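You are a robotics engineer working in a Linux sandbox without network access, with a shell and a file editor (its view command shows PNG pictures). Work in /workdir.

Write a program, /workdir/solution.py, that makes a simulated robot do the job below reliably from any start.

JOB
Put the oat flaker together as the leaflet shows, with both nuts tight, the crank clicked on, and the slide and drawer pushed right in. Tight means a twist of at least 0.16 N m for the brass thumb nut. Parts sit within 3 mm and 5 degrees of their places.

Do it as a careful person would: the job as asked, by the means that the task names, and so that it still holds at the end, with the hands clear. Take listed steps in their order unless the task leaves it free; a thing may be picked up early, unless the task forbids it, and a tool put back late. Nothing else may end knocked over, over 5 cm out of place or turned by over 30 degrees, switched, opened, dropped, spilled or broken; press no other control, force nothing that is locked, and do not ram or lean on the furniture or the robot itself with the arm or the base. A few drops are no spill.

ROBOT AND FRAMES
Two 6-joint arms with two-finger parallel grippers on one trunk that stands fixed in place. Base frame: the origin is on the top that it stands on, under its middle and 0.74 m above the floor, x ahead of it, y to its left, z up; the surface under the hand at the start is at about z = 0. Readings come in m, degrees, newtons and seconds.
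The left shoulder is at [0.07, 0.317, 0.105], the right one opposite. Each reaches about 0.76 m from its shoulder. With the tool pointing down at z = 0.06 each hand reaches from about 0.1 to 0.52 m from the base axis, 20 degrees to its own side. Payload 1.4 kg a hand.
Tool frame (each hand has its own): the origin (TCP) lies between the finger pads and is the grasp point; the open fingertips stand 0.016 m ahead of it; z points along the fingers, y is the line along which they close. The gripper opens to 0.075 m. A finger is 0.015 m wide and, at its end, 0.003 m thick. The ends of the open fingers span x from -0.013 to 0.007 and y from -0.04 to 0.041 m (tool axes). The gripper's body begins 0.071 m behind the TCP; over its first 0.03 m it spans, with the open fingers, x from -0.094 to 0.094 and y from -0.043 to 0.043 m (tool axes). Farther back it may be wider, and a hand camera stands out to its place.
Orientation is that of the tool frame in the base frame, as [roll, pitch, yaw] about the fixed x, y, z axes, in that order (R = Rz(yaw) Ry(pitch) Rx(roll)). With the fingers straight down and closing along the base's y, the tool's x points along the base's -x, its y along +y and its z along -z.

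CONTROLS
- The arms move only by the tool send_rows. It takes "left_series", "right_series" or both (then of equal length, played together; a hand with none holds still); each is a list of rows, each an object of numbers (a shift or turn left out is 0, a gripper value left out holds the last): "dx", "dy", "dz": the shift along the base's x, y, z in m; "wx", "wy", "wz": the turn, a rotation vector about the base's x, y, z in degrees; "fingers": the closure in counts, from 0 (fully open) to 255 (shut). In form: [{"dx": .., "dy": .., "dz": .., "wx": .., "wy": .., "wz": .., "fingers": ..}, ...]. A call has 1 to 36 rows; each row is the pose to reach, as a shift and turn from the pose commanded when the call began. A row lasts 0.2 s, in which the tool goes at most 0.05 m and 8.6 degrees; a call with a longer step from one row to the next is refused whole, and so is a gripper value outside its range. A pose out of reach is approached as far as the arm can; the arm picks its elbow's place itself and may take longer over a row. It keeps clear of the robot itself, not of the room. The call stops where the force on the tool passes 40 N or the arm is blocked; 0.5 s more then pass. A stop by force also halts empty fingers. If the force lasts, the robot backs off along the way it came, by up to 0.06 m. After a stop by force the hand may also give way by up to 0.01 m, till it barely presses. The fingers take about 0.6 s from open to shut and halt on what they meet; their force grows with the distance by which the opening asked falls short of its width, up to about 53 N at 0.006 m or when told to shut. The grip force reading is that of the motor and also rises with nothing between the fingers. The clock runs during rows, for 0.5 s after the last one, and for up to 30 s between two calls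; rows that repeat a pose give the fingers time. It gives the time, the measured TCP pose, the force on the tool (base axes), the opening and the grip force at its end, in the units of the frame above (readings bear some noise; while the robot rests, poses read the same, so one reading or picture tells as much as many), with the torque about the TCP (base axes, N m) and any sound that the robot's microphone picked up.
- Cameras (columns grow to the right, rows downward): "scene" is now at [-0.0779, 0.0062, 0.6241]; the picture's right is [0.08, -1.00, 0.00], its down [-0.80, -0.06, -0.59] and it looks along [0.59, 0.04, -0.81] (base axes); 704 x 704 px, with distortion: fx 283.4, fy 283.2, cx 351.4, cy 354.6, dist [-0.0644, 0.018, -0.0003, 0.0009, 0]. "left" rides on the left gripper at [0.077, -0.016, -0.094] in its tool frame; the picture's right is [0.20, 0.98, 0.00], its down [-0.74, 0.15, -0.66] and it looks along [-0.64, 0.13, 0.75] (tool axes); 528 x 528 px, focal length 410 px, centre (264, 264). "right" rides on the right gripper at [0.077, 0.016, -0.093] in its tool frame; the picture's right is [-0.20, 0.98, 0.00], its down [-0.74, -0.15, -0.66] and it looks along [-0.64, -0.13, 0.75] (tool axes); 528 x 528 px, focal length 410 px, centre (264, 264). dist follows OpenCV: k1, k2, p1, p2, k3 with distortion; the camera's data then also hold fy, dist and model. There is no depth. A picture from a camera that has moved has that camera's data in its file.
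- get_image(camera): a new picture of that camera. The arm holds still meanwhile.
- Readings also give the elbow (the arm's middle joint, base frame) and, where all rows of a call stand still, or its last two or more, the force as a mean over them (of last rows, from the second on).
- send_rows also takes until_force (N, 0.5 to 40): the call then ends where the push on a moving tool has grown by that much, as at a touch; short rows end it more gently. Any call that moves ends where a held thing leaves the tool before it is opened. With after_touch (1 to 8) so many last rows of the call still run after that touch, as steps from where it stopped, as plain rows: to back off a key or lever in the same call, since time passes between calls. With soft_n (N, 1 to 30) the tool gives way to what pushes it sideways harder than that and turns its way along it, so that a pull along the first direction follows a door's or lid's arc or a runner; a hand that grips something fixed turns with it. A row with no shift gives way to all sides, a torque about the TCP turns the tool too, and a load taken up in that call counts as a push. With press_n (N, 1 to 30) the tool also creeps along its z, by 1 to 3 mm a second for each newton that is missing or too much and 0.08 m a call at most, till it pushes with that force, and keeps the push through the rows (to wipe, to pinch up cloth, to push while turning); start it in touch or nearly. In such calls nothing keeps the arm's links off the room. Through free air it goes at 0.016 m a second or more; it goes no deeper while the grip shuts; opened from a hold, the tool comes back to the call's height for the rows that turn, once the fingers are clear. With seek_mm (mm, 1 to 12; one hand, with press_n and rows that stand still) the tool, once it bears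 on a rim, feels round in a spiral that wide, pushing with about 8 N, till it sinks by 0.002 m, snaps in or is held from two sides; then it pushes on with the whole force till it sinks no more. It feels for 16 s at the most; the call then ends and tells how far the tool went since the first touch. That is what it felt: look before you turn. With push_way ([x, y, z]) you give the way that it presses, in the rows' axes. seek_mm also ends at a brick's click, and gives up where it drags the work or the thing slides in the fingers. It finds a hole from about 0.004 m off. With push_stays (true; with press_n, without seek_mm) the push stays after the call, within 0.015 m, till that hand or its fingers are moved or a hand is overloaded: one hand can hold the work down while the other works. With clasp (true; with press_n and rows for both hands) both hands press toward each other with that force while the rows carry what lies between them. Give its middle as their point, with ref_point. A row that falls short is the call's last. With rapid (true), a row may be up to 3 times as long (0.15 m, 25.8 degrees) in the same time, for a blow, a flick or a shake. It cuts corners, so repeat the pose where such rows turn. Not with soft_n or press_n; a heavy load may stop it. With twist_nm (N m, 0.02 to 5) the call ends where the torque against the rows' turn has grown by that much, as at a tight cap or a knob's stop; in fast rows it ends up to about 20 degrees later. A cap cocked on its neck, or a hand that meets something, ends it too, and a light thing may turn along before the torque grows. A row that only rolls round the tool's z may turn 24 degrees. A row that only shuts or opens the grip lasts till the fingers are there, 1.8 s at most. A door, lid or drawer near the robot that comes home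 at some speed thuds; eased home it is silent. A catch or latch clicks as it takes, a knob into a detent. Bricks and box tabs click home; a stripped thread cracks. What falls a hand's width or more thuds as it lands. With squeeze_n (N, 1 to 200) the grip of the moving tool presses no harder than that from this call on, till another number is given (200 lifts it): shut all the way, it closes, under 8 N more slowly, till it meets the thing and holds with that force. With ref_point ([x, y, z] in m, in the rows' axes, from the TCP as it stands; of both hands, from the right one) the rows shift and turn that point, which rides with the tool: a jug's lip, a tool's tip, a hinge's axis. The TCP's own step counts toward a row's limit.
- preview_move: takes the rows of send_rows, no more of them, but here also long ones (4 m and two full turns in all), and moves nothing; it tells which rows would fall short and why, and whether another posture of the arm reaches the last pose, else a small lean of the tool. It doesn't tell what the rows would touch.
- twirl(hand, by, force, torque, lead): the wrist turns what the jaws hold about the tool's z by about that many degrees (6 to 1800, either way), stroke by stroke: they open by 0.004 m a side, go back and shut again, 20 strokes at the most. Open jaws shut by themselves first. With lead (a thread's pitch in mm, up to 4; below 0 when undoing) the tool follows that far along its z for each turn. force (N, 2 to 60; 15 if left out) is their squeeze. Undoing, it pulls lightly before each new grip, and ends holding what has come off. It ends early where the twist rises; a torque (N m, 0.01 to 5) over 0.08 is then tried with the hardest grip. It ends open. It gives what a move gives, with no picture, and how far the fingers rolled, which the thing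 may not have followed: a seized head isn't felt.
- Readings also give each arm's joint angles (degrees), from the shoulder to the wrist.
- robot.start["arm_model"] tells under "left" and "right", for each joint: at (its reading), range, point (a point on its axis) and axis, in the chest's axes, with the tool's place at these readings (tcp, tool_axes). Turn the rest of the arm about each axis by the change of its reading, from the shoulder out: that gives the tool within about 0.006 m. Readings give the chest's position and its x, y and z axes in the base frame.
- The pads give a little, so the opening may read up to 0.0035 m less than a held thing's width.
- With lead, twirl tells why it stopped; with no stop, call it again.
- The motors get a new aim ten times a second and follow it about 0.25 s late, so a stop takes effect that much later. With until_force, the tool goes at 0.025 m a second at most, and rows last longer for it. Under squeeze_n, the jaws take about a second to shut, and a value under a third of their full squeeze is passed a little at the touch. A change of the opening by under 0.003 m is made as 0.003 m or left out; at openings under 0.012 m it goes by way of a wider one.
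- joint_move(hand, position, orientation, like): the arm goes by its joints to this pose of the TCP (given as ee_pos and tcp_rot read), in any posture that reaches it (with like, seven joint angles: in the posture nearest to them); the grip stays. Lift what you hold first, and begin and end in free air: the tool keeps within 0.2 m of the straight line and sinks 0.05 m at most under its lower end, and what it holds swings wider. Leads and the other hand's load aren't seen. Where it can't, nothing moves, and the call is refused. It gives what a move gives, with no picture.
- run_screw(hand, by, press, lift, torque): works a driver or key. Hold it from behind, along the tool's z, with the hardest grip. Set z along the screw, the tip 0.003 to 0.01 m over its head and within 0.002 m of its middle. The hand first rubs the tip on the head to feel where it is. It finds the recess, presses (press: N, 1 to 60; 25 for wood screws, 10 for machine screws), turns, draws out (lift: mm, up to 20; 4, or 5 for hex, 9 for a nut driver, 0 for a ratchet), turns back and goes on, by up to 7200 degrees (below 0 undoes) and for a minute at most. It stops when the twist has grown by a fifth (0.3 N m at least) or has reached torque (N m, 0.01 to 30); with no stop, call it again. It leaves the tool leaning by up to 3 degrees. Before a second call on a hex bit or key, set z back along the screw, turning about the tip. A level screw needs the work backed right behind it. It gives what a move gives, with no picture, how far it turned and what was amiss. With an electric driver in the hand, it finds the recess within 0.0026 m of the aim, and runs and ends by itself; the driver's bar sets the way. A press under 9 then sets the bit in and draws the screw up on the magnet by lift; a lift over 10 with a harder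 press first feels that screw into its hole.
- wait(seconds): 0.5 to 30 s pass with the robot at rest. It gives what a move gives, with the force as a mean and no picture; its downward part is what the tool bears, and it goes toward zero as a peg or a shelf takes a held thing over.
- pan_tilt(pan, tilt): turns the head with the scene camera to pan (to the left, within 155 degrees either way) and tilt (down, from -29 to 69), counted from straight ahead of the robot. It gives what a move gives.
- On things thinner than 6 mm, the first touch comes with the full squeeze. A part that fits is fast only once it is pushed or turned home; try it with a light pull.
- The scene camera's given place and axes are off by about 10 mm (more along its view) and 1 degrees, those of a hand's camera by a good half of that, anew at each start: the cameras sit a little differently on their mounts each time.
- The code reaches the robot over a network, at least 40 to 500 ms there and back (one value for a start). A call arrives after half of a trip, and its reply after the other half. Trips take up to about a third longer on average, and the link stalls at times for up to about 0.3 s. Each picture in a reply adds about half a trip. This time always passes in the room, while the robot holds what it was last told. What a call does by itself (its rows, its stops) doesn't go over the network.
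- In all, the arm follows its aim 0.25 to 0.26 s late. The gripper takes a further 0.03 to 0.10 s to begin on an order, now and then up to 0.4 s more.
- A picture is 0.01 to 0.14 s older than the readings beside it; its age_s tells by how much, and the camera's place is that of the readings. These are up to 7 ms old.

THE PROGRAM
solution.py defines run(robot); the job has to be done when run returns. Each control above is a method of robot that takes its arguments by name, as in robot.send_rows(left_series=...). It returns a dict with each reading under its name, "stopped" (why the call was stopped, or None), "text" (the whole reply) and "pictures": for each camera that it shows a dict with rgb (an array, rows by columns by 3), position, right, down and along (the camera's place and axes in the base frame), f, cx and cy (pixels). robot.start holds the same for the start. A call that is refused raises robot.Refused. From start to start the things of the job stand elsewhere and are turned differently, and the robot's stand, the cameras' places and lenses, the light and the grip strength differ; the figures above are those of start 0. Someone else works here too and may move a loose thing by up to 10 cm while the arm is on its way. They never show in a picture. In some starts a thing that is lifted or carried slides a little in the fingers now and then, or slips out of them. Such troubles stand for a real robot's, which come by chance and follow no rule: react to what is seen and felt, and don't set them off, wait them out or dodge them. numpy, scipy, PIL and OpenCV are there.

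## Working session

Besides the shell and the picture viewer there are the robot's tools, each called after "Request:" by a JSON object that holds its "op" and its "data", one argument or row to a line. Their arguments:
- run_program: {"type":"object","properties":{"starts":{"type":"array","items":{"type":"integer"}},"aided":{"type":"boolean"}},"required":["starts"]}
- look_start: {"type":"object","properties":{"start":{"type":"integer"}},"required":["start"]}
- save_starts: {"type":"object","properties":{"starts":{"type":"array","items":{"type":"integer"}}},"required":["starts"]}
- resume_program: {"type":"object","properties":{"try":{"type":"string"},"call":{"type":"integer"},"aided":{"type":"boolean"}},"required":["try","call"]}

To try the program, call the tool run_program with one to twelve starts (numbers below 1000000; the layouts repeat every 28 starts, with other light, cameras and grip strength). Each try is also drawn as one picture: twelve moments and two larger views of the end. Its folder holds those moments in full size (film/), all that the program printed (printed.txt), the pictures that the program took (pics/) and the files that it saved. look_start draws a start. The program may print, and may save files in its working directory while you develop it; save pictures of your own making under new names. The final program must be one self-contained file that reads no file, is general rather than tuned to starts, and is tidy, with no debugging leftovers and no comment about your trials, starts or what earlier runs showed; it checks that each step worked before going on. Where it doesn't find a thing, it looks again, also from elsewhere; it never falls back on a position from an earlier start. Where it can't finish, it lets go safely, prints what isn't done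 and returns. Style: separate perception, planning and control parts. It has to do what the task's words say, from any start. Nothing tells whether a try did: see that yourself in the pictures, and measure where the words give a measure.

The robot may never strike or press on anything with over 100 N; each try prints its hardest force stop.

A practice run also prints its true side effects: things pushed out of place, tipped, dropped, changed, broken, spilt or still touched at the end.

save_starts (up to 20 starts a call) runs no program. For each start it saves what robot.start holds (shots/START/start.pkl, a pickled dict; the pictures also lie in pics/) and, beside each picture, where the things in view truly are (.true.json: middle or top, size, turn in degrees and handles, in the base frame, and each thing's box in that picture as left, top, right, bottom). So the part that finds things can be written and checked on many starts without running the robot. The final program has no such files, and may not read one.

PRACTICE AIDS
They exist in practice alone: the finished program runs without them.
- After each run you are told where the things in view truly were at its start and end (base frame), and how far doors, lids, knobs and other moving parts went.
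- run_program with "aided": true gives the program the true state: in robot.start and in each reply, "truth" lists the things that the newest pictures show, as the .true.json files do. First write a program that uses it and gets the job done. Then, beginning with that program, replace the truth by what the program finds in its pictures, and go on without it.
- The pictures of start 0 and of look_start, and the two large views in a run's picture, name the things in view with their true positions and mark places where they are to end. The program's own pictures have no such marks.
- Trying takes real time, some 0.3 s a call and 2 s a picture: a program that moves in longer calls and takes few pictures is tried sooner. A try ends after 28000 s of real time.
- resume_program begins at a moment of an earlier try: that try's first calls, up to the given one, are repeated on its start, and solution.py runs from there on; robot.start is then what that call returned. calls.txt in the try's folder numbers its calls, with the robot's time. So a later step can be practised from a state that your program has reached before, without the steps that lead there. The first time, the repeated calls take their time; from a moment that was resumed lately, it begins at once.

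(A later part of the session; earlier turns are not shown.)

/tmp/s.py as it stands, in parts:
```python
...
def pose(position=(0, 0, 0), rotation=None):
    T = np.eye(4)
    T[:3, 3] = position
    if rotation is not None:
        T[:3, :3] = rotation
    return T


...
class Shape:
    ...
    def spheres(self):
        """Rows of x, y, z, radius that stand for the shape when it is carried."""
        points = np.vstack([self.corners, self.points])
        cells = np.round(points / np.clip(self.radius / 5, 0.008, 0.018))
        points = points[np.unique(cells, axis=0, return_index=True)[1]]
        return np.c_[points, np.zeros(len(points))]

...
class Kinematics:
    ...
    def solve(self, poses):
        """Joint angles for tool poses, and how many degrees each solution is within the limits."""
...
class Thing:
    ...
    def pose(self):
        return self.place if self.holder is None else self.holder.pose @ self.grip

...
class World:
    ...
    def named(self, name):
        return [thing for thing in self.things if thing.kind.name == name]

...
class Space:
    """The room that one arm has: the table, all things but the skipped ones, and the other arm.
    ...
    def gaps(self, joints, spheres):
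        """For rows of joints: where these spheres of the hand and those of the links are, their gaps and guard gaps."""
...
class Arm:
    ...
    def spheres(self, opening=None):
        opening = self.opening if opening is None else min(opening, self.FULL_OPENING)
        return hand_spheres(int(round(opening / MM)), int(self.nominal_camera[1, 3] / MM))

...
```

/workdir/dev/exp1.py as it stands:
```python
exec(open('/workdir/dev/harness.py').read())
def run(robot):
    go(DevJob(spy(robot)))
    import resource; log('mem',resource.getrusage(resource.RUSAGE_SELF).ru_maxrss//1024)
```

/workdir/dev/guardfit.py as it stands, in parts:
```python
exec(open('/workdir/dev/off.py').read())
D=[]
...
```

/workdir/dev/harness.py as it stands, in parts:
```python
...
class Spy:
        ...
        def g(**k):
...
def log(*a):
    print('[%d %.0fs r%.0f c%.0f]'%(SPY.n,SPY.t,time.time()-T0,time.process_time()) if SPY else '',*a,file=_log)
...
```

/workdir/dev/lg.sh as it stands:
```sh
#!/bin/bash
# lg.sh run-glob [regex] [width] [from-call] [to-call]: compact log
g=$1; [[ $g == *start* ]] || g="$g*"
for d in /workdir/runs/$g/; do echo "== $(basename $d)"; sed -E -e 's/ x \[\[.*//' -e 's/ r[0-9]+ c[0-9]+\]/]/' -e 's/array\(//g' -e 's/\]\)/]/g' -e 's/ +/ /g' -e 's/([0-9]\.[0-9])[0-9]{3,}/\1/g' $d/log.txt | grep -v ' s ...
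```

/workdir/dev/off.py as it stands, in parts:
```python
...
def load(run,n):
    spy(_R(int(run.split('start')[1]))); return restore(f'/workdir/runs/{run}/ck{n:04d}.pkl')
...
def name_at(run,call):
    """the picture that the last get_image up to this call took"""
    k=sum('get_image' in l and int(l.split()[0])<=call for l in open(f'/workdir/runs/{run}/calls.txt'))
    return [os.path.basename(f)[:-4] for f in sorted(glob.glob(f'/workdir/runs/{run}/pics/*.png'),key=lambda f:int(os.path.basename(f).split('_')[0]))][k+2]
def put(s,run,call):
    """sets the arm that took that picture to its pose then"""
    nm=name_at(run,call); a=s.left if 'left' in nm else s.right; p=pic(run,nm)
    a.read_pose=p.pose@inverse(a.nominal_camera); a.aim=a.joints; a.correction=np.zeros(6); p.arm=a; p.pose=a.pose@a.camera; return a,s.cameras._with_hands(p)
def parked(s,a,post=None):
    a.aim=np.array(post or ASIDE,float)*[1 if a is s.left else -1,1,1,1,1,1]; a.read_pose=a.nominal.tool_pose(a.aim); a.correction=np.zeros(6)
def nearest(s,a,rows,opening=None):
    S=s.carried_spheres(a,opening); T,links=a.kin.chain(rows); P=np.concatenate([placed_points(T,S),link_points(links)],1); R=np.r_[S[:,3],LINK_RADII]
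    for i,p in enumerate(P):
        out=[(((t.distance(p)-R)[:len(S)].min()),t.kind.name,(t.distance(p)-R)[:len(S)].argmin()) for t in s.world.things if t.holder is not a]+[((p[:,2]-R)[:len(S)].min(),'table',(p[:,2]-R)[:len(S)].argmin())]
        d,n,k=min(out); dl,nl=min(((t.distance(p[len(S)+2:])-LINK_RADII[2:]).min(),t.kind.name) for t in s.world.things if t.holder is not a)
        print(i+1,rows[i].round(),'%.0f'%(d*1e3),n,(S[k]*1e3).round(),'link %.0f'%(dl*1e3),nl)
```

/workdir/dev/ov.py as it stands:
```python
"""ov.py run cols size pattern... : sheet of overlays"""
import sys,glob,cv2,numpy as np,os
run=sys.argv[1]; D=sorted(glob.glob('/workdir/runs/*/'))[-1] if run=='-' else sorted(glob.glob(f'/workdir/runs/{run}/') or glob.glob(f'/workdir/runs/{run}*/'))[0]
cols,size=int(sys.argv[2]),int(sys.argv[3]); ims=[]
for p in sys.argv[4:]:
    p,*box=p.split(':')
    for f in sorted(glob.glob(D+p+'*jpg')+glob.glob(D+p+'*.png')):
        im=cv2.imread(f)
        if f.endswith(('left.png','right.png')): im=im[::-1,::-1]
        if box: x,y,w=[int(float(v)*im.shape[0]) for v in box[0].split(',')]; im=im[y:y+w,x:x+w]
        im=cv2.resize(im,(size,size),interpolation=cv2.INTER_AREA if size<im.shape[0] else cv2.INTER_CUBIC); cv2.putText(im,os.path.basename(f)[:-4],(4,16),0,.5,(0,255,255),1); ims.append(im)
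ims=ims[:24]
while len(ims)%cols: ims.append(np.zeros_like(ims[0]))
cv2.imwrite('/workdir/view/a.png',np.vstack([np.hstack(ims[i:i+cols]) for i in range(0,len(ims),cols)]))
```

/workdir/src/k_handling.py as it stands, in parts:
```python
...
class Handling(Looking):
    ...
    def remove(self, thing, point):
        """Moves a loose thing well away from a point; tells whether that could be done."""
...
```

```bash
cd /workdir && N=8 dev/lg.sh 068_start137 '.' 160 983 1000; cat > /tmp/a.py <<'E'
exec(open('/workdir/dev/off.py').read())
for run in ('068_start137','067_start130','063_start111','067_start121'):
    L=open('/workdir/runs/%s/log.txt'%run).read().split('\n')
    i0=[i for i,l in enumerate(L) if 'CHECKPOINT slide' in l][0]
    n0=int(L[i0][1:].split()[0])
    c=int([l for l in L[i0:] if 'fit align' in l and 'drawer' in l][0][1:].split()[0]); s=load(run,n0)
    for a in s.arms: parked(s,a)
    a,p=put(s,run,c); a.opening=0
    d=s.world.named('drawer')[0]; s.world.things.remove(d)
    print(run,c,name_at(run,c),a.pose[:3,:3].round(2).T.tolist(),a.pose[:3,3]*1e3)
    rows=a.kin.solve([pose(X*k)@a.pose for k in (0,.03,.055,.065,.07)])[0]
    nearest(s,a,rows,0)
    sp=Space(s.world,a); P,g,gd=sp.gaps(rows,a.spheres(0)); print('guard',gd.min(1)*1e3, 'links',g[:,len(a.spheres(0)):].min(1)*1e3)
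E
python3 /tmp/a.py; ls runs/068_start137/film | tr '\n' ' '; python3 dev/ov.py 068_start137 3 420 o0973 o0980 o098[5-9] o099[0-2]
```

```text
== 068_start137
[992 1631s] fit inspect drawer 0.59/308 frame 0.67/483
[992 1631s] error drawer [-24.96 -0.73 0.03 0.02 -0.93 -0.65]
[998 1647s] fit inspect drawer 0.69/330 frame 0.72/449
[998 1647s] error drawer [-26.01 1.3 0.42 -0.43 0.71 -1.18]
068_start137 980 1039_right [[-0.5, 0.86, -0.0], [0.22, 0.13, 0.97], [0.84, 0.48, -0.26]] [190.23  39.77  53.01]
1 [ 86.  10. 162. -55. 142. 113.] 22 obstacle [ -44.    0. -150.   38.] link 16 obstacle
2 [ 78.  12. 162. -60. 135. 108.] 28 table [-27. -35. -77.  11.] link 36 obstacle
3 [ 72.  14. 161. -63. 129. 105.] 28 table [-27. -35. -77.  11.] link 55 obstacle
4 [ 70.  15. 160. -64. 127. 103.] 28 table [-27. -35. -77.  11.] link 64 obstacle
5 [ 69.  15. 160. -64. 126. 103.] 28 table [-27. -35. -77.  11.] link 68 obstacle
guard [31.82 50.44 52.86 54.99 56.28] links [16.15 35.95 55.19 56.52 56.52]
067_start130 816 878_right [[-0.49, 0.39, -0.78], [-0.03, 0.89, 0.45], [0.87, 0.24, -0.42]] [ 184.66 -106.86   55.55]
1 [ 89. -37. 162.  22. 146.  85.] 14 obstacle [  87.   16. -105.   20.] link 51 obstacle
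2 [ 76. -39. 165.   6. 138.  68.] 19 table [  87.   16. -105.   20.] link 83 obstacle
3 [ 67. -37. 167.  -5. 131.  59.] 19 table [  87.   16. -105.   20.] link 109 obstacle
4 [ 63. -35. 167.  -8. 128.  56.] 19 table [  87.   16. -105.   20.] link 103 hopper
5 [ 62. -34. 167. -10. 127.  54.] 19 table [  87.   16. -105.   20.] link 98 hopper
guard [36.02 42.8  38.48 38.33 38.56] links [51.28 38.33 33.7  33.66 33.98]
063_start111 827 888_right [[-0.48, 0.39, -0.78], [-0.02, 0.89, 0.46], [0.87, 0.24, -0.42]] [ 180.48 -103.37   56.12]
1 [ 88. -35. 161.  23. 148.  86.] 10 obstacle [  87.   16. -105.   20.] link 44 obstacle
2 [ 76. -37. 165.   7. 140.  68.] 20 table [  87.   16. -105.   20.] link 75 obstacle
3 [ 67. -35. 166.  -4. 133.  58.] 20 table [  87.   16. -105.   20.] link 102 obstacle
4 [ 63. -34. 166.  -7. 131.  55.] 20 table [  87.   16. -105.   20.] link 105 hopper
5 [ 62. -33. 166.  -9. 129.  54.] 20 table [  87.   16. -105.   20.] link 100 hopper
guard [30.97 45.65 40.81 40.39 40.48] links [44.02 43.15 37.58 37.19 37.34]
067_start121 830 893_left [[-0.49, -0.39, -0.78], [0.02, 0.89, -0.45], [0.87, -0.24, -0.42]] [186.3  107.37  54.23]
1 [-87. -37. 163.  22.  34. -84.] 16 obstacle [  87.  -14. -105.   20.] link 52 obstacle
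2 [-74. -39. 167.   6.  42. -67.] 17 table [  87.  -14. -105.   20.] link 84 obstacle
3 [-65. -36. 168.  -4.  49. -58.] 17 table [  87.  -14. -105.   20.] link 111 obstacle
4 [-62. -35. 167.  -8.  52. -55.] 17 table [  87.  -14. -105.   20.] link 109 hopper
5 [-60. -34. 167.  -9.  53. -54.] 17 table [  87.  -14. -105.   20.] link 104 hopper
guard [38.36 39.38 35.59 35.65 35.98] links [50.87 36.8  32.76 32.92 33.33]
00_0s.png 01_50s.png 02_102s.png 03_187s.png 04_296s.png 05_455s.png 06_659s.png 07_816s.png 08_1007s.png 09_1243s.png 10_1461s.png 11_1753s.png 
```

View /workdir/view/a.png

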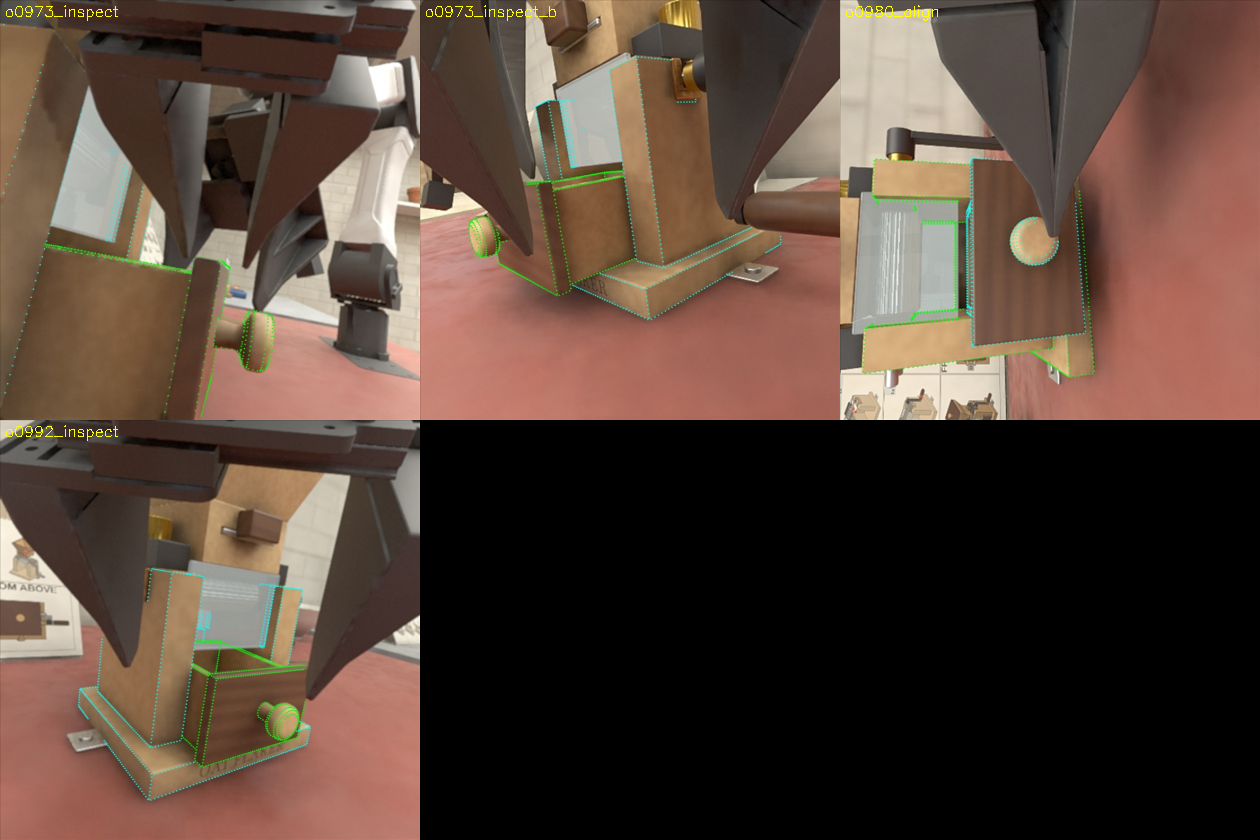

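```bash
cd /workdir && ls && ls snap | tail -5 && cat solution.py | head -5 && wc -l src/*.py && diff -r src snap/s20 && echo same
```

```text
dev
old
pics
runs
shots
snap
solution.py
src
start0
view
s16
s17
s18
s19
s20
exec(open('/workdir/dev/exp1.py').read())
    94 src/a_geometry.py
   127 src/b_shapes.py
   145 src/c_parts.py
    83 src/d_kinematics.py
   235 src/e_world.py
   232 src/f_vision.py
   310 src/g_perception.py
   153 src/g_survey.py
   523 src/h_planning.py
   206 src/h_seats.py
   183 src/i_control.py
   291 src/j_skills.py
   241 src/k_handling.py
   161 src/l_fastening.py
   144 src/m_job.py
  3128 total
same
```

```bash
cd /workdir && grep -n "def pushing_poses" -A60 src/h_planning.py
```

```text
502:def pushing_poses(world, thing, point, stroke, way, most):
503-    """Arms with their tool poses from which shut fingertips can push a point of a thing by the stroke; the best first.
504-
505-    The hand comes from as far off as the way says, and slants against the stroke by so much at the most.
506-    """
507-    slant = np.degrees(np.arccos(np.clip(PUSH_TURNS[:, :3, 2] @ unit(stroke), -1, 1)))
508-    tools, slant = pose(point) @ PUSH_TURNS[slant <= most] @ pose(-PUSH_POINT), slant[slant <= most]
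509-    found = []
510-    for arm in world.arms:
511-        spheres, able, cost = arm.spheres(0), np.arange(len(tools)), slant.copy()
512-        around, pushed = Space(world, arm, [thing], alone=True), spheres[spheres[:, 2] < 0.005]
513-        for step in (0 * stroke, stroke, stroke / 2, way):
514-            joints, slack = arm.kin.solve(pose(step) @ tools[able])
515-            able, joints = able[slack > 5], joints[slack > 5]
516-            if len(able):
517-                room = around.room(joints, spheres)
518-                own = placed_points(inverse(thing.pose) @ tools[able], pushed)
519-                own = (thing.shape.distance(own.reshape(-1, 3)).reshape(len(able), -1) - pushed[:, 3]).min(1)
520-                cost[able] += 800 * np.maximum(0.012 - room, 0) + 0.5 * np.maximum(12 - slack[slack > 5], 0)
521-                able = able[(room > 0.003) & (own > 0.002)]
522-        found += [(cost[k], arm, tools[k]) for k in able]
523-    return [row[1:] for row in sorted(found, key=lambda row: row[0])[:3]]
```

```bash
cd /workdir && cat src/d_kinematics.py && grep -n "def push" -A48 src/j_skills.py src/k_handling.py src/l_fastening.py src/m_job.py | cut -d- -f2- | head -150
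```

```text
# =====================================================================================
# Kinematics
# =====================================================================================


class Kinematics:
    """Closed-form model of one arm.  Joint rows are [base, shoulder, elbow, pitch, yaw, roll], as read.

    Its errors are the joints' offsets (6), the mount's and the tool's displacement (6 each) and the
    sag of three joints.  Without errors it is the model that the robot itself uses.  The limits hold for
    the readings and, give or take a degree, for the true angles as well.
    """

    SHOULDER = np.array([0.02, 0.105])
    UPPER, FORE, FORE_BEND, WRIST = 0.264, float(np.hypot(0.245, 0.06)), 13.761, 0.074
    TCP_FROM_WRIST = np.array([0.044, 0.0, 0.1663])
    USUAL_ERRORS = np.r_[0, 0.2, 0.2, 0.7, 0, 0, np.zeros(4), -0.5, 0, -0.0004, 0, -0.0004, np.zeros(3), 1, 1, 1]
    ERROR_SPREADS = np.r_[1.5, 0.6, 0.8, 1.3, 1.5, 1.8, [0.002] * 3, 0.4, 0.6, 0.01, [0.0012] * 3, [0.2] * 3, [0.3] * 3]

    def __init__(self, description, errors=np.zeros(21)):
        self.description, self.errors = description, errors
        self.mount = displaced(shift(*description["point"][0][:2]), errors[6:12])
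        self.tool = shift(*self.TCP_FROM_WRIST) @ displaced(np.eye(4), errors[12:18])
        limits = np.array(description["range"], float)[[0, 1, 3, 4, 5, 6]]
        limits[[0, 5]] *= np.sign(description["axis"][0][2])
        self.low, self.high = limits.min(1), limits.max(1)
        self.low[4], self.high[4] = 15, 165
        self.low, self.high = self.low - np.minimum(errors[:6] + 1, 0), self.high - np.maximum(errors[:6] - 1, 0)

    def _misreading(self, q):
        a = np.radians(q)
        lean = a[:, 1:4].sum(1)
        slant = np.cos(lean) * np.cos(a[:, 4])
        sag = np.zeros_like(q)
        sag[:, 1] = self.errors[18] * (0.37 * np.sin(a[:, 1]) + 0.27 * np.sin(a[:, 1] + a[:, 2] - 0.24))
        sag[:, 3] = self.errors[19] * 0.64 * np.sin(lean)
        sag[:, 4] = -self.errors[20] * (0.25 * slant + 0.12 * np.tanh(10 * slant))
        return self.errors[:6] + sag

    def solve(self, poses):
        """Joint angles for tool poses, and how many degrees each solution is within the limits."""
        T = inverse(self.mount) @ np.asarray(poses).reshape(-1, 4, 4) @ inverse(self.tool)
        tx, tz, wrist = T[:, :3, 0], T[:, :3, 2], T[:, :3, 3]
        azimuth = np.arctan2(wrist[:, 1], wrist[:, 0])
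        out = np.stack([np.cos(azimuth), np.sin(azimuth), 0 * azimuth], 1)
        lean = np.arctan2((tz * out).sum(1), tz[:, 2]) % (2 * np.pi)
        r = np.hypot(wrist[:, 0], wrist[:, 1]) - self.WRIST * np.sin(lean) - self.SHOULDER[0]
        h = wrist[:, 2] - self.WRIST * np.cos(lean) - self.SHOULDER[1]
        cosine = (r * r + h * h - self.UPPER ** 2 - self.FORE ** 2) / (2 * self.UPPER * self.FORE)
        bend = np.arccos(np.clip(cosine, -1, 1))
        shoulder = np.arctan2(r, h) - np.arctan2(self.FORE * np.sin(bend), self.UPPER + self.FORE * np.cos(bend))
        hinge = out * np.cos(lean)[:, None] - Z * np.sin(lean)[:, None]
        yaw = np.arccos(np.clip((tz * np.cross(Z, out)).sum(1), -1, 1))
        roll = np.arctan2((np.cross(hinge, tx) * tz).sum(1), (hinge * tx).sum(1))
        true = np.degrees(np.stack([azimuth, shoulder, bend, lean - shoulder - bend, yaw, roll], 1))
        true += [0, 0, self.FORE_BEND, -self.FORE_BEND, 0, 0]
        q = true - self._misreading(true - self.errors[:6])
        margin = np.minimum(q - self.low, self.high - q).min(1)
        return q, np.minimum(margin, (0.965 - cosine) * 100)

    def chain(self, joints):
        """Tool poses, and the shoulder, elbow, pitch joint and wrist points, for rows of joints."""
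        q = np.asarray(joints, float).reshape(-1, 6)
        a = np.radians(q + self._misreading(q))
        out = np.stack([np.cos(a[:, 0]), np.sin(a[:, 0]), 0 * a[:, 0]], 1)

        def link(angle):
            return out * np.sin(angle)[:, None] + Z * np.cos(angle)[:, None]

        lean = a[:, 1:4].sum(1)
        shoulder = out * self.SHOULDER[0] + Z * self.SHOULDER[1]
        elbow = shoulder + self.UPPER * link(a[:, 1])
        pitch = elbow + self.FORE * link(a[:, 1] + a[:, 2] - np.radians(self.FORE_BEND))
        wrist = pitch + self.WRIST * link(lean)
        tz = link(lean) * np.sin(a[:, 4:5]) + np.cross(Z, out) * np.cos(a[:, 4:5])
        hinge = link(lean + np.pi / 2)
        tx = hinge * np.cos(a[:, 5:6]) + np.cross(tz, hinge) * np.sin(a[:, 5:6])
        T = np.tile(np.eye(4), (len(a), 1, 1))
        T[:, :3] = np.stack([tx, np.cross(tz, tx), tz, wrist], 2)
        return self.mount @ T @ self.tool, apply(self.mount, np.stack([shoulder, elbow, pitch, wrist], 1))

    def tool_pose(self, joints):
        return self.chain(joints)[0][0]
src/l_fastening.py:118:    def push(self, thing, seat, point, stroke, stages, most=60):
119-        """Pushes a point of a thing with shut fingertips; tells whether it snapped.
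120-
121-        Each stage goes to so many millimetres short of the stroke's end, with so many newtons.
122-        """
123-        way = unit(stroke)
124-        for arm, tool in pushing_poses(self.world, thing, point, stroke, -0.02 * way, most):
125-            try:
126-                self.travel(arm, pose(-0.02 * way) @ tool, 0.0, [tool, pose(stroke) @ tool])
127-            except Trouble:
128-                continue
129-            self.steady(arm, seat.base, thing)
130-            arm.snapped = False
131-            arm.settle(pose(-stages[0][0] * MM * way) @ tool)
132-            for short, force in stages:
133-                end = pose(stroke - short * MM * way) @ tool
134-                stopped = arm.through(between(arm.goal, end, 0.002) + [end] * 2, forces=force * way, point=PUSH_POINT)
135-                log("pushed", force, stopped, difference(pose(stroke) @ tool, arm.pose) * U, arm.force)  #D
136-                if arm.snapped or stopped or norm(arm.force) > 14 + 1.2 * force:
137-                    break
138-            arm.through([arm.goal] * 2, forces=np.outer([force / 2 * (not stopped), 0], way), point=PUSH_POINT)
139-            arm.line(pose(stroke - 0.025 * way) @ tool)
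140-            return arm.snapped
141-        raise Trouble("no hand can push the %s" % thing.kind.name)
142-
143-    def press_on(self, crank, seat):
144-        """Pushes the hub of a crank that hangs on its axle till it snaps, or is seen to be right on."""
145-        hub, stages = apply(crank.place, [0, -0.0197, 0]), [(0, force) for force in (8, 14, 20, 26, 32, 36)]
146-        snapped = self.push(crank, seat, hub, 0.002 * seat.inward, stages, 35)
147-        if not self.inspect(crank, seat) or not snapped and seat.out(crank.place) > 0.001:
148-            raise Trouble("the crank does not click on")
149-
src/l_fastening.py:150:    def push_home(self, thing, seat, handle):
151-        """Pushes a part that runs in a guide right in, by a point of it given in millimetres."""
152-        for force, doubt in ((7, 0.0016), (12, 0.002), (12, seat.slack)):
153-            stroke = seat.inward * (seat.out(thing.place) + 0.002)
154-            stages = [(5, 0.1 * force), (3.5, 0.25 * force), (2, 0.55 * force), (0.5, force)]
155-            self.push(thing, seat, apply(thing.place, np.array(handle) * MM), stroke, stages)
156-            thing.place = seat.home
157-            if self.inspect(thing, seat) and seat.out(thing.place) < doubt:
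158-                return
159-            if not seat.holds(thing, seat.play):
160-                break
161-        raise Trouble("the %s does not go right in" % thing.kind.name)
```

```bash
cd /workdir && cat src/m_job.py
```

```text
# =====================================================================================
# The job
# =====================================================================================


class Step:
    """One part to put in, and how far that has got."""

    def __init__(self, title, name, seats, *details):
        self.title, self.name, self.make_seats, self.details = title, name, seats, details
        self.part = self.seat = None
        self.snapped = self.done = False

    def seats(self, world):
        on_hopper = self.name in ("slide", "lid")
        return self.make_seats(world.named("hopper")[0] if on_hopper else world.frame, *self.details)


def leaflet():
    ends, sides = ((1, "back"), (-1, "front")), ((1, "left"), (-1, "right"))
    steps = [Step("%s %s bush" % (a, b), "bush", bush_seats, end, side) for end, a in ends for side, b in sides]
    steps += [Step(name, name, roller_seats, end, name) for end, name in ((1, "short roller"), (-1, "long roller"))]
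    steps += [Step(word + " guard", "guard", guard_seats, end) for end, word in ends]
    steps += [Step(word + " " + name, name, seats, side) for name, seats in (("clamp", clamp_seats), ("nut", nut_seats))
              for side, word in sides]
    last = {"crank": crank_seats, "hopper": hopper_seats, "slide": slide_seats, "drawer": drawer_seats, "lid": lid_seats}
    return steps + [Step(name, name, seats) for name, seats in last.items()]


class Job(Fastening):
    """Goes through the leaflet."""

    ATTEMPTS = 10
    HANDLES = {"slide": (-15.5, 0, 8), "drawer": (-30.1, 0, 29.8)}

    def __init__(self, robot):
        super().__init__(robot)
        self.steps = leaflet()

    def run(self):
        try:
            self.survey()
            for step in self.steps:
                self.persist(step)
        except Exception as trouble:
            print("Gave up: %s." % trouble)
            print("Not done: %s." % ", ".join(step.title for step in self.steps if not step.done))
            log("GAVE UP", traceback.format_exc())  #D
        else:
            print("The flaker is put together.")
        self.stand_clear()
        log("END")  #D

    def persist(self, step):
        """Whatever goes wrong in a step, tries it again from what is then seen and felt."""
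        for attempt in range(self.ATTEMPTS):
            if attempt % 4 == 0:
                self.left.refused, self.right.refused = [], []
            try:
                return self.carry_out(step, attempt)
            except Exception:
                log("TROUBLE", step.title, sys.exc_info()[1] if isinstance(sys.exc_info()[1], Trouble) else "BUG " + traceback.format_exc())  #D
                if attempt == self.ATTEMPTS - 1:
                    raise

    def carry_out(self, step, attempt):
        """Takes a step on from wherever earlier attempts have left it."""
        seats, held = step.seats(self.world), self.still_held()
        usable = held and held.kind.name == step.name and stops_in_reach(self.world, held, seats)
        if held and (not usable or attempt % 3 == 0):
            held = self.set_aside(held)
        self.find_lost()
        if held:
            self.put_in(step, held, usable[attempt % len(usable)])
        elif step.part not in self.world.things:
            parts = self.loose_parts(step.name)
            thing = parts[attempt // 3 % len(parts)]
            self.clear_way(thing, seats)
            self.put_in(step, thing, self.fetch(thing, seats))
        elif not self.inspect(step.part, step.seat, out=step.seat.play):
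            self.retake(step.part, step.seat)
            self.put_in(step, step.part, step.seat)
        self.make_fast(step)
        self.watcher, step.done = None, True

    def clear_way(self, thing, seats):
        """Moves the loose parts aside that lie where this one is to go."""
        places = [place for seat in seats for place in (seat.home, seat.route[0])]
        for other in in_the_way(self.world, thing.shape, places, thing):
            if not self.remove(other, places[1][:3, 3]):
                self.shove(other)

    def put_in(self, step, thing, seat):
        """Puts a held part into its seat, lets go and sees that it sits there."""
        arm, step.part, thing.fitted = thing.holder, None, False
        try:
            if step.name == "nut":
                self.start_thread(thing, seat)
            else:
                self.enter(thing, seat)
                self.sink(thing, seat)
            if step.name == "crank":
                self.click_on(thing, seat)
        except Trouble:
            if not thing.dropped:
                self.draw_out(thing, seat)
                raise
            if seat.distance(thing) > seat.depth + 0.005:
                raise
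        self.let_go(thing, seat)
        step.part, step.seat, step.snapped, thing.fitted = thing, seat, arm.snapped, True
        if not self.inspect(thing, seat, list(filter(None, (arm, self.watcher))), seat.play):
            raise Trouble("the %s sits badly" % step.name)
        self.watcher = None

    def make_fast(self, step):
        thing, seat = step.part, step.seat
        if step.name == "nut":
            thing.place = seat.out_by(seat.out(thing.place))
            below = next(each for each in self.steps if each.name == "clamp" and each.details == step.details)
            self.clamp_down(thing, seat, below.part, below.seat)
        elif step.name == "crank" and not step.snapped:
            self.press_on(thing, seat)
        elif step.name in self.HANDLES:
            self.push_home(thing, seat, self.HANDLES[step.name])
        if step.name != "hopper":
            thing.place = seat.resting(thing.place)

    def stand_clear(self):
        """Leaves both hands empty and folded away."""
        def empty_hands():
            held = self.still_held()
            if held:
                self.set_aside(held)

        for action in (empty_hands, lambda: self.park(self.left), lambda: self.park(self.right)):
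            try:
                action()
            except Exception as trouble:
                print("Could not stand clear: %s." % trouble)


def run(robot):
    Job(robot).run()
```

```bash
cd /workdir && cat dev/off.py && cat dev/drawerstat.py | head -50 && sed -n 1,80p dev/harness.py
```

```text
"""exec this for offline work with checkpoints: s=load('037_start24',111)"""
import os; os.chdir('/tmp')
exec(open('/workdir/dev/harness.py').read())
class _R:
    Refused=KeyError
    def __init__(s,n): s.start=pickle.load(open(f'/workdir/shots/{n%28}/start.pkl','rb'))
def load(run,n):
    spy(_R(int(run.split('start')[1]))); return restore(f'/workdir/runs/{run}/ck{n:04d}.pkl')
def listing(s):
    for t in s.world.things:
        if t.kind.name!='obstacle': print(t.kind.name,(t.middle*1e3).round(),round(yaw_of(t.place)),'F'*t.fitted,end='; ')
    print()
def pic(run,name):
    d=json.load(open(f'/workdir/runs/{run}/pics/{name}.json')); d['rgb']=cv2.imread(f'/workdir/runs/{run}/pics/{name}.png')[...,::-1].copy(); return Picture(d)
def names(run,cam='scene'): return [os.path.basename(f)[:-4] for f in sorted(glob.glob(f'/workdir/runs/{run}/pics/*{cam}.png'),key=lambda f:int(os.path.basename(f).split('_')[0]))]
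def fresh(run):
    """a job with parked arms and the first overview picture"""
    spy(_R(int(run.split('start')[1]))); s=DevJob(SPY)
    for a,g in zip(s.arms,(1,-1)): a.aim=np.array(BEHIND,float)*[g,1,1,1,1,1]; a.read_pose=a.nominal.tool_pose(a.aim)
    return s,s.cameras._with_hands(pic(run,names(run)[1]))
def name_at(run,call):
    """the picture that the last get_image up to this call took"""
    k=sum('get_image' in l and int(l.split()[0])<=call for l in open(f'/workdir/runs/{run}/calls.txt'))
    return [os.path.basename(f)[:-4] for f in sorted(glob.glob(f'/workdir/runs/{run}/pics/*.png'),key=lambda f:int(os.path.basename(f).split('_')[0]))][k+2]
def put(s,run,call):
    """sets the arm that took that picture to its pose then"""
    nm=name_at(run,call); a=s.left if 'left' in nm else s.right; p=pic(run,nm)
    a.read_pose=p.pose@inverse(a.nominal_camera); a.aim=a.joints; a.correction=np.zeros(6); p.arm=a; p.pose=a.pose@a.camera; return a,s.cameras._with_hands(p)
def parked(s,a,post=None):
    a.aim=np.array(post or ASIDE,float)*[1 if a is s.left else -1,1,1,1,1,1]; a.read_pose=a.nominal.tool_pose(a.aim); a.correction=np.zeros(6)
def nearest(s,a,rows,opening=None):
    S=s.carried_spheres(a,opening); T,links=a.kin.chain(rows); P=np.concatenate([placed_points(T,S),link_points(links)],1); R=np.r_[S[:,3],LINK_RADII]
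    for i,p in enumerate(P):
        out=[(((t.distance(p)-R)[:len(S)].min()),t.kind.name,(t.distance(p)-R)[:len(S)].argmin()) for t in s.world.things if t.holder is not a]+[((p[:,2]-R)[:len(S)].min(),'table',(p[:,2]-R)[:len(S)].argmin())]
        d,n,k=min(out); dl,nl=min(((t.distance(p[len(S)+2:])-LINK_RADII[2:]).min(),t.kind.name) for t in s.world.things if t.holder is not a)
        print(i+1,rows[i].round(),'%.0f'%(d*1e3),n,(S[k]*1e3).round(),'link %.0f'%(dl*1e3),nl)
import glob,re,sys
name=sys.argv[2] if len(sys.argv)>2 else 'drawer'
prev={'drawer':'slide','slide':'hopper','hopper':'crank'}[name]
for f in sorted(glob.glob('/workdir/runs/%s_start*/log.txt'%sys.argv[1])):
    L=open(f).read().split('CHECKPOINT '+prev)
    if len(L)<2: continue
    L=L[1].split('CHECKPOINT')[0].split('\n')
    sunk=[re.search(r'short (\S+)',l).group(1) for l in L if ' sunk ' in l]
    ent=[re.search(r'short (\S+)',l).group(1) for l in L if ' entered ' in l]
    err=[re.sub(r' +',' ',l.split(name)[1]) for l in L if 'error '+name in l]
    mv=[re.findall(r"\('(\w+)', (\d+), array\(\[([^\]]*)",l)[-1] for l in L if ' moves '+name in l]
    print(f.split('/')[3],mv[-1] if mv else '', 'in',' '.join(ent),'sunk',' '.join(sunk),'err',err[:1])
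"""development only: loads src, logs, checkpoints, overlays"""
import os
os.environ['OMP_NUM_THREADS']=os.environ['OPENBLAS_NUM_THREADS']='1'
import glob, pickle, time, sys, json, traceback, io
for _f in sorted(glob.glob('/workdir/src/*.py')): exec(compile(open(_f).read(),_f,'exec'))
cv2.setNumThreads(1)
np.set_printoptions(precision=2,suppress=True,linewidth=170)
_log=open('log.txt','a',buffering=1); T0=time.time(); U=np.array([1e3,1e3,1e3,1,1,1])
class Spy:
    def __init__(s,robot,n=0): s._r=robot; s.start=robot.start; s.n=n; s.Refused=robot.Refused; s.t=0; s.last_truth=[]; s.keep(robot.start)
    def keep(s,r):
        s.t=r.get('t',s.t)
        if r.get('truth'): s.last_truth=r['truth']
    def __getattr__(s,name):
        f=getattr(s._r,name)
        def g(**k):
            r=f(**k); s.n+=1; s.keep(r); s.last=r
            extra={a:b for a,b in k.items() if 'series' not in a and a!='camera'}
            if name=='preview_move': return r
            if r.get('stopped') or 'out of reach' in r.get('text','') or 'sound' in r.get('text','').lower() or VERBOSE and extra: log('  call',name,extra,'stopped:',r.get('stopped'),'|',' / '.join(l for l in r['text'].split('\n') if not l.startswith(('left_','right_','chest','head','t:','truth','left joints','right joints')))[:500])
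            odd={a:b for a,b in r.items() if not a.startswith(('left_','right_','chest','head pan','truth','left joints','right joints')) and a not in ('t','text','pictures','stopped','taken','stops so far') and not a.startswith('stopped in') and 'out of reach' not in a}
            for a in [a for a in odd if a.startswith('hardest')]:
                if s.__dict__.get('hard')==odd[a]: del odd[a]
                else: s.hard=odd[a]
            if odd and name!='preview_move': log('  ODD',name,str(odd)[:300])
            return r
        return g
SPY=None; VERBOSE=False
def log(*a):
    print('[%d %.0fs r%.0f c%.0f]'%(SPY.n,SPY.t,time.time()-T0,time.process_time()) if SPY else '',*a,file=_log)
def overlay(items,size=None,gamma=0.75):
    pic=items[0][0]; pts=[pic.project(apply(T,sh.points[visible_edges(pic,sh,T,o)])) for _,sh,T,o in items]
    k=1.5; box=np.array([0,0,pic.size])
    if size and len(pts[0]):
        lo,hi=pts[0].min(0),pts[0].max(0); w=max((hi-lo).max()*1.5+30,160); box=np.array([*((lo+hi)/2-w/2),w]); k=size/w
    n=size or int(box[2]*k); M=np.array([[k,0,-box[0]*k],[0,k,-box[1]*k]])
    im=(255*(np.clip(cv2.warpAffine(pic.rgb,M,(n,n),flags=cv2.INTER_CUBIC),0,255)/255)**gamma).astype(np.uint8)
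    for P,c in zip(pts,[(0,255,0),(0,255,255),(255,255,0),(255,0,255)]*9):
        for p in (P-box[:2])*k: cv2.circle(im,(int(p[0]*8),int(p[1]*8)),6,c,-1,cv2.LINE_AA,3)
    return im[::-1,::-1].copy() if pic.size==528 else im
def show(adj,name,size=None):
    items=adj.fit.items
    for i,pic in enumerate(dict.fromkeys(it[0] for it in items)):
        cv2.imwrite('o%04d_%s%s.jpg'%(SPY.n,name.replace(' ','_'),'_b'*i),overlay([it for it in items if it[0] is pic],size)[...,::-1])
    log('  fit',name,' '.join('%s %.2f/%d'%(t.kind.name,adj.support[t],adj.count[t]) for t in adj.things),'x',(adj.fit.x.reshape(-1,6)*U).round(1).tolist())
class _P(pickle.Pickler):
    def persistent_id(s,o):
        if isinstance(o,Spy): return ('robot',)
        if isinstance(o,Kind) and KINDS.get(o.name) is o: return ('kind',o.name)
        if isinstance(o,Shape):
            for k in KINDS.values():
                if k.shape is o: return ('shape',k.name)
        if isinstance(o,type(log)) and globals().get(o.__name__) is o: return ('class',o.__name__)
        if isinstance(o,type) and globals().get(o.__name__) is o and o.__module__ not in sys.builtin_module_names and o.__name__ in OWN: return ('class',o.__name__)
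class _U(pickle.Unpickler):
    def persistent_load(s,p): return {'robot':lambda:SPY,'kind':lambda:KINDS[p[1]],'shape':lambda:KINDS[p[1]].shape,'class':lambda:globals()[p[1]]}[p[0]]()
import re
OWN={'DevJob','T'}|{m for _f in glob.glob('/workdir/src/*.py') for m in re.findall(r'^class (\w+)',open(_f).read(),re.M)}
def checkpoint(job,name=''):
    with open('ck%04d.pkl'%SPY.n,'wb') as f: _P(f).dump(job)
    log('CHECKPOINT',name)
def restore(path,cls=None):
    SPY.n=int(path[-8:-4]); job=_U(open(path,'rb')).load()
    if cls: job.__class__=cls
    job.__dict__.setdefault('random',np.random.default_rng(0))
    for a in job.arms: a.__dict__.setdefault('refused',[]); a.__dict__.setdefault('trail',a.aim[None]); a.__dict__.setdefault('trend',a.heading.copy())
    return job
def keep(pic,name):
    if pic is not None: cv2.imwrite('o%04d_%s.jpg'%(SPY.n,name),(255*(pic.rgb[::-1,::-1,::-1]/255)**.7).astype(np.uint8),[1,97])
def start_number(): return int(re.findall(r'start(\d+)',os.getcwd())[0])
def spy(robot):
    global SPY; SPY=Spy(robot); return SPY
NAMES={'bronze bush':'bush','long roller':'long roller','short roller':'short roller','clear guard':'guard','bearing clamp':'clamp','oat hopper':'hopper','feed slide':'slide','hopper lid':'lid','flake drawer':'drawer','brass thumb nut':'nut','flaker crank':'crank'}
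def truth_in_frame(job,name):
    F=inverse(job.world.frame.place)
    return [((apply(F,t['centre'])*1e3).round(1).tolist(),round(t['yaw']),t['tilt']) for t in getattr(SPY,'last_truth',[]) if NAMES.get(t['name'])==name]
class DevJob(Job):
    until=None
    def survey(s):
        if s.world.frame is None:
```

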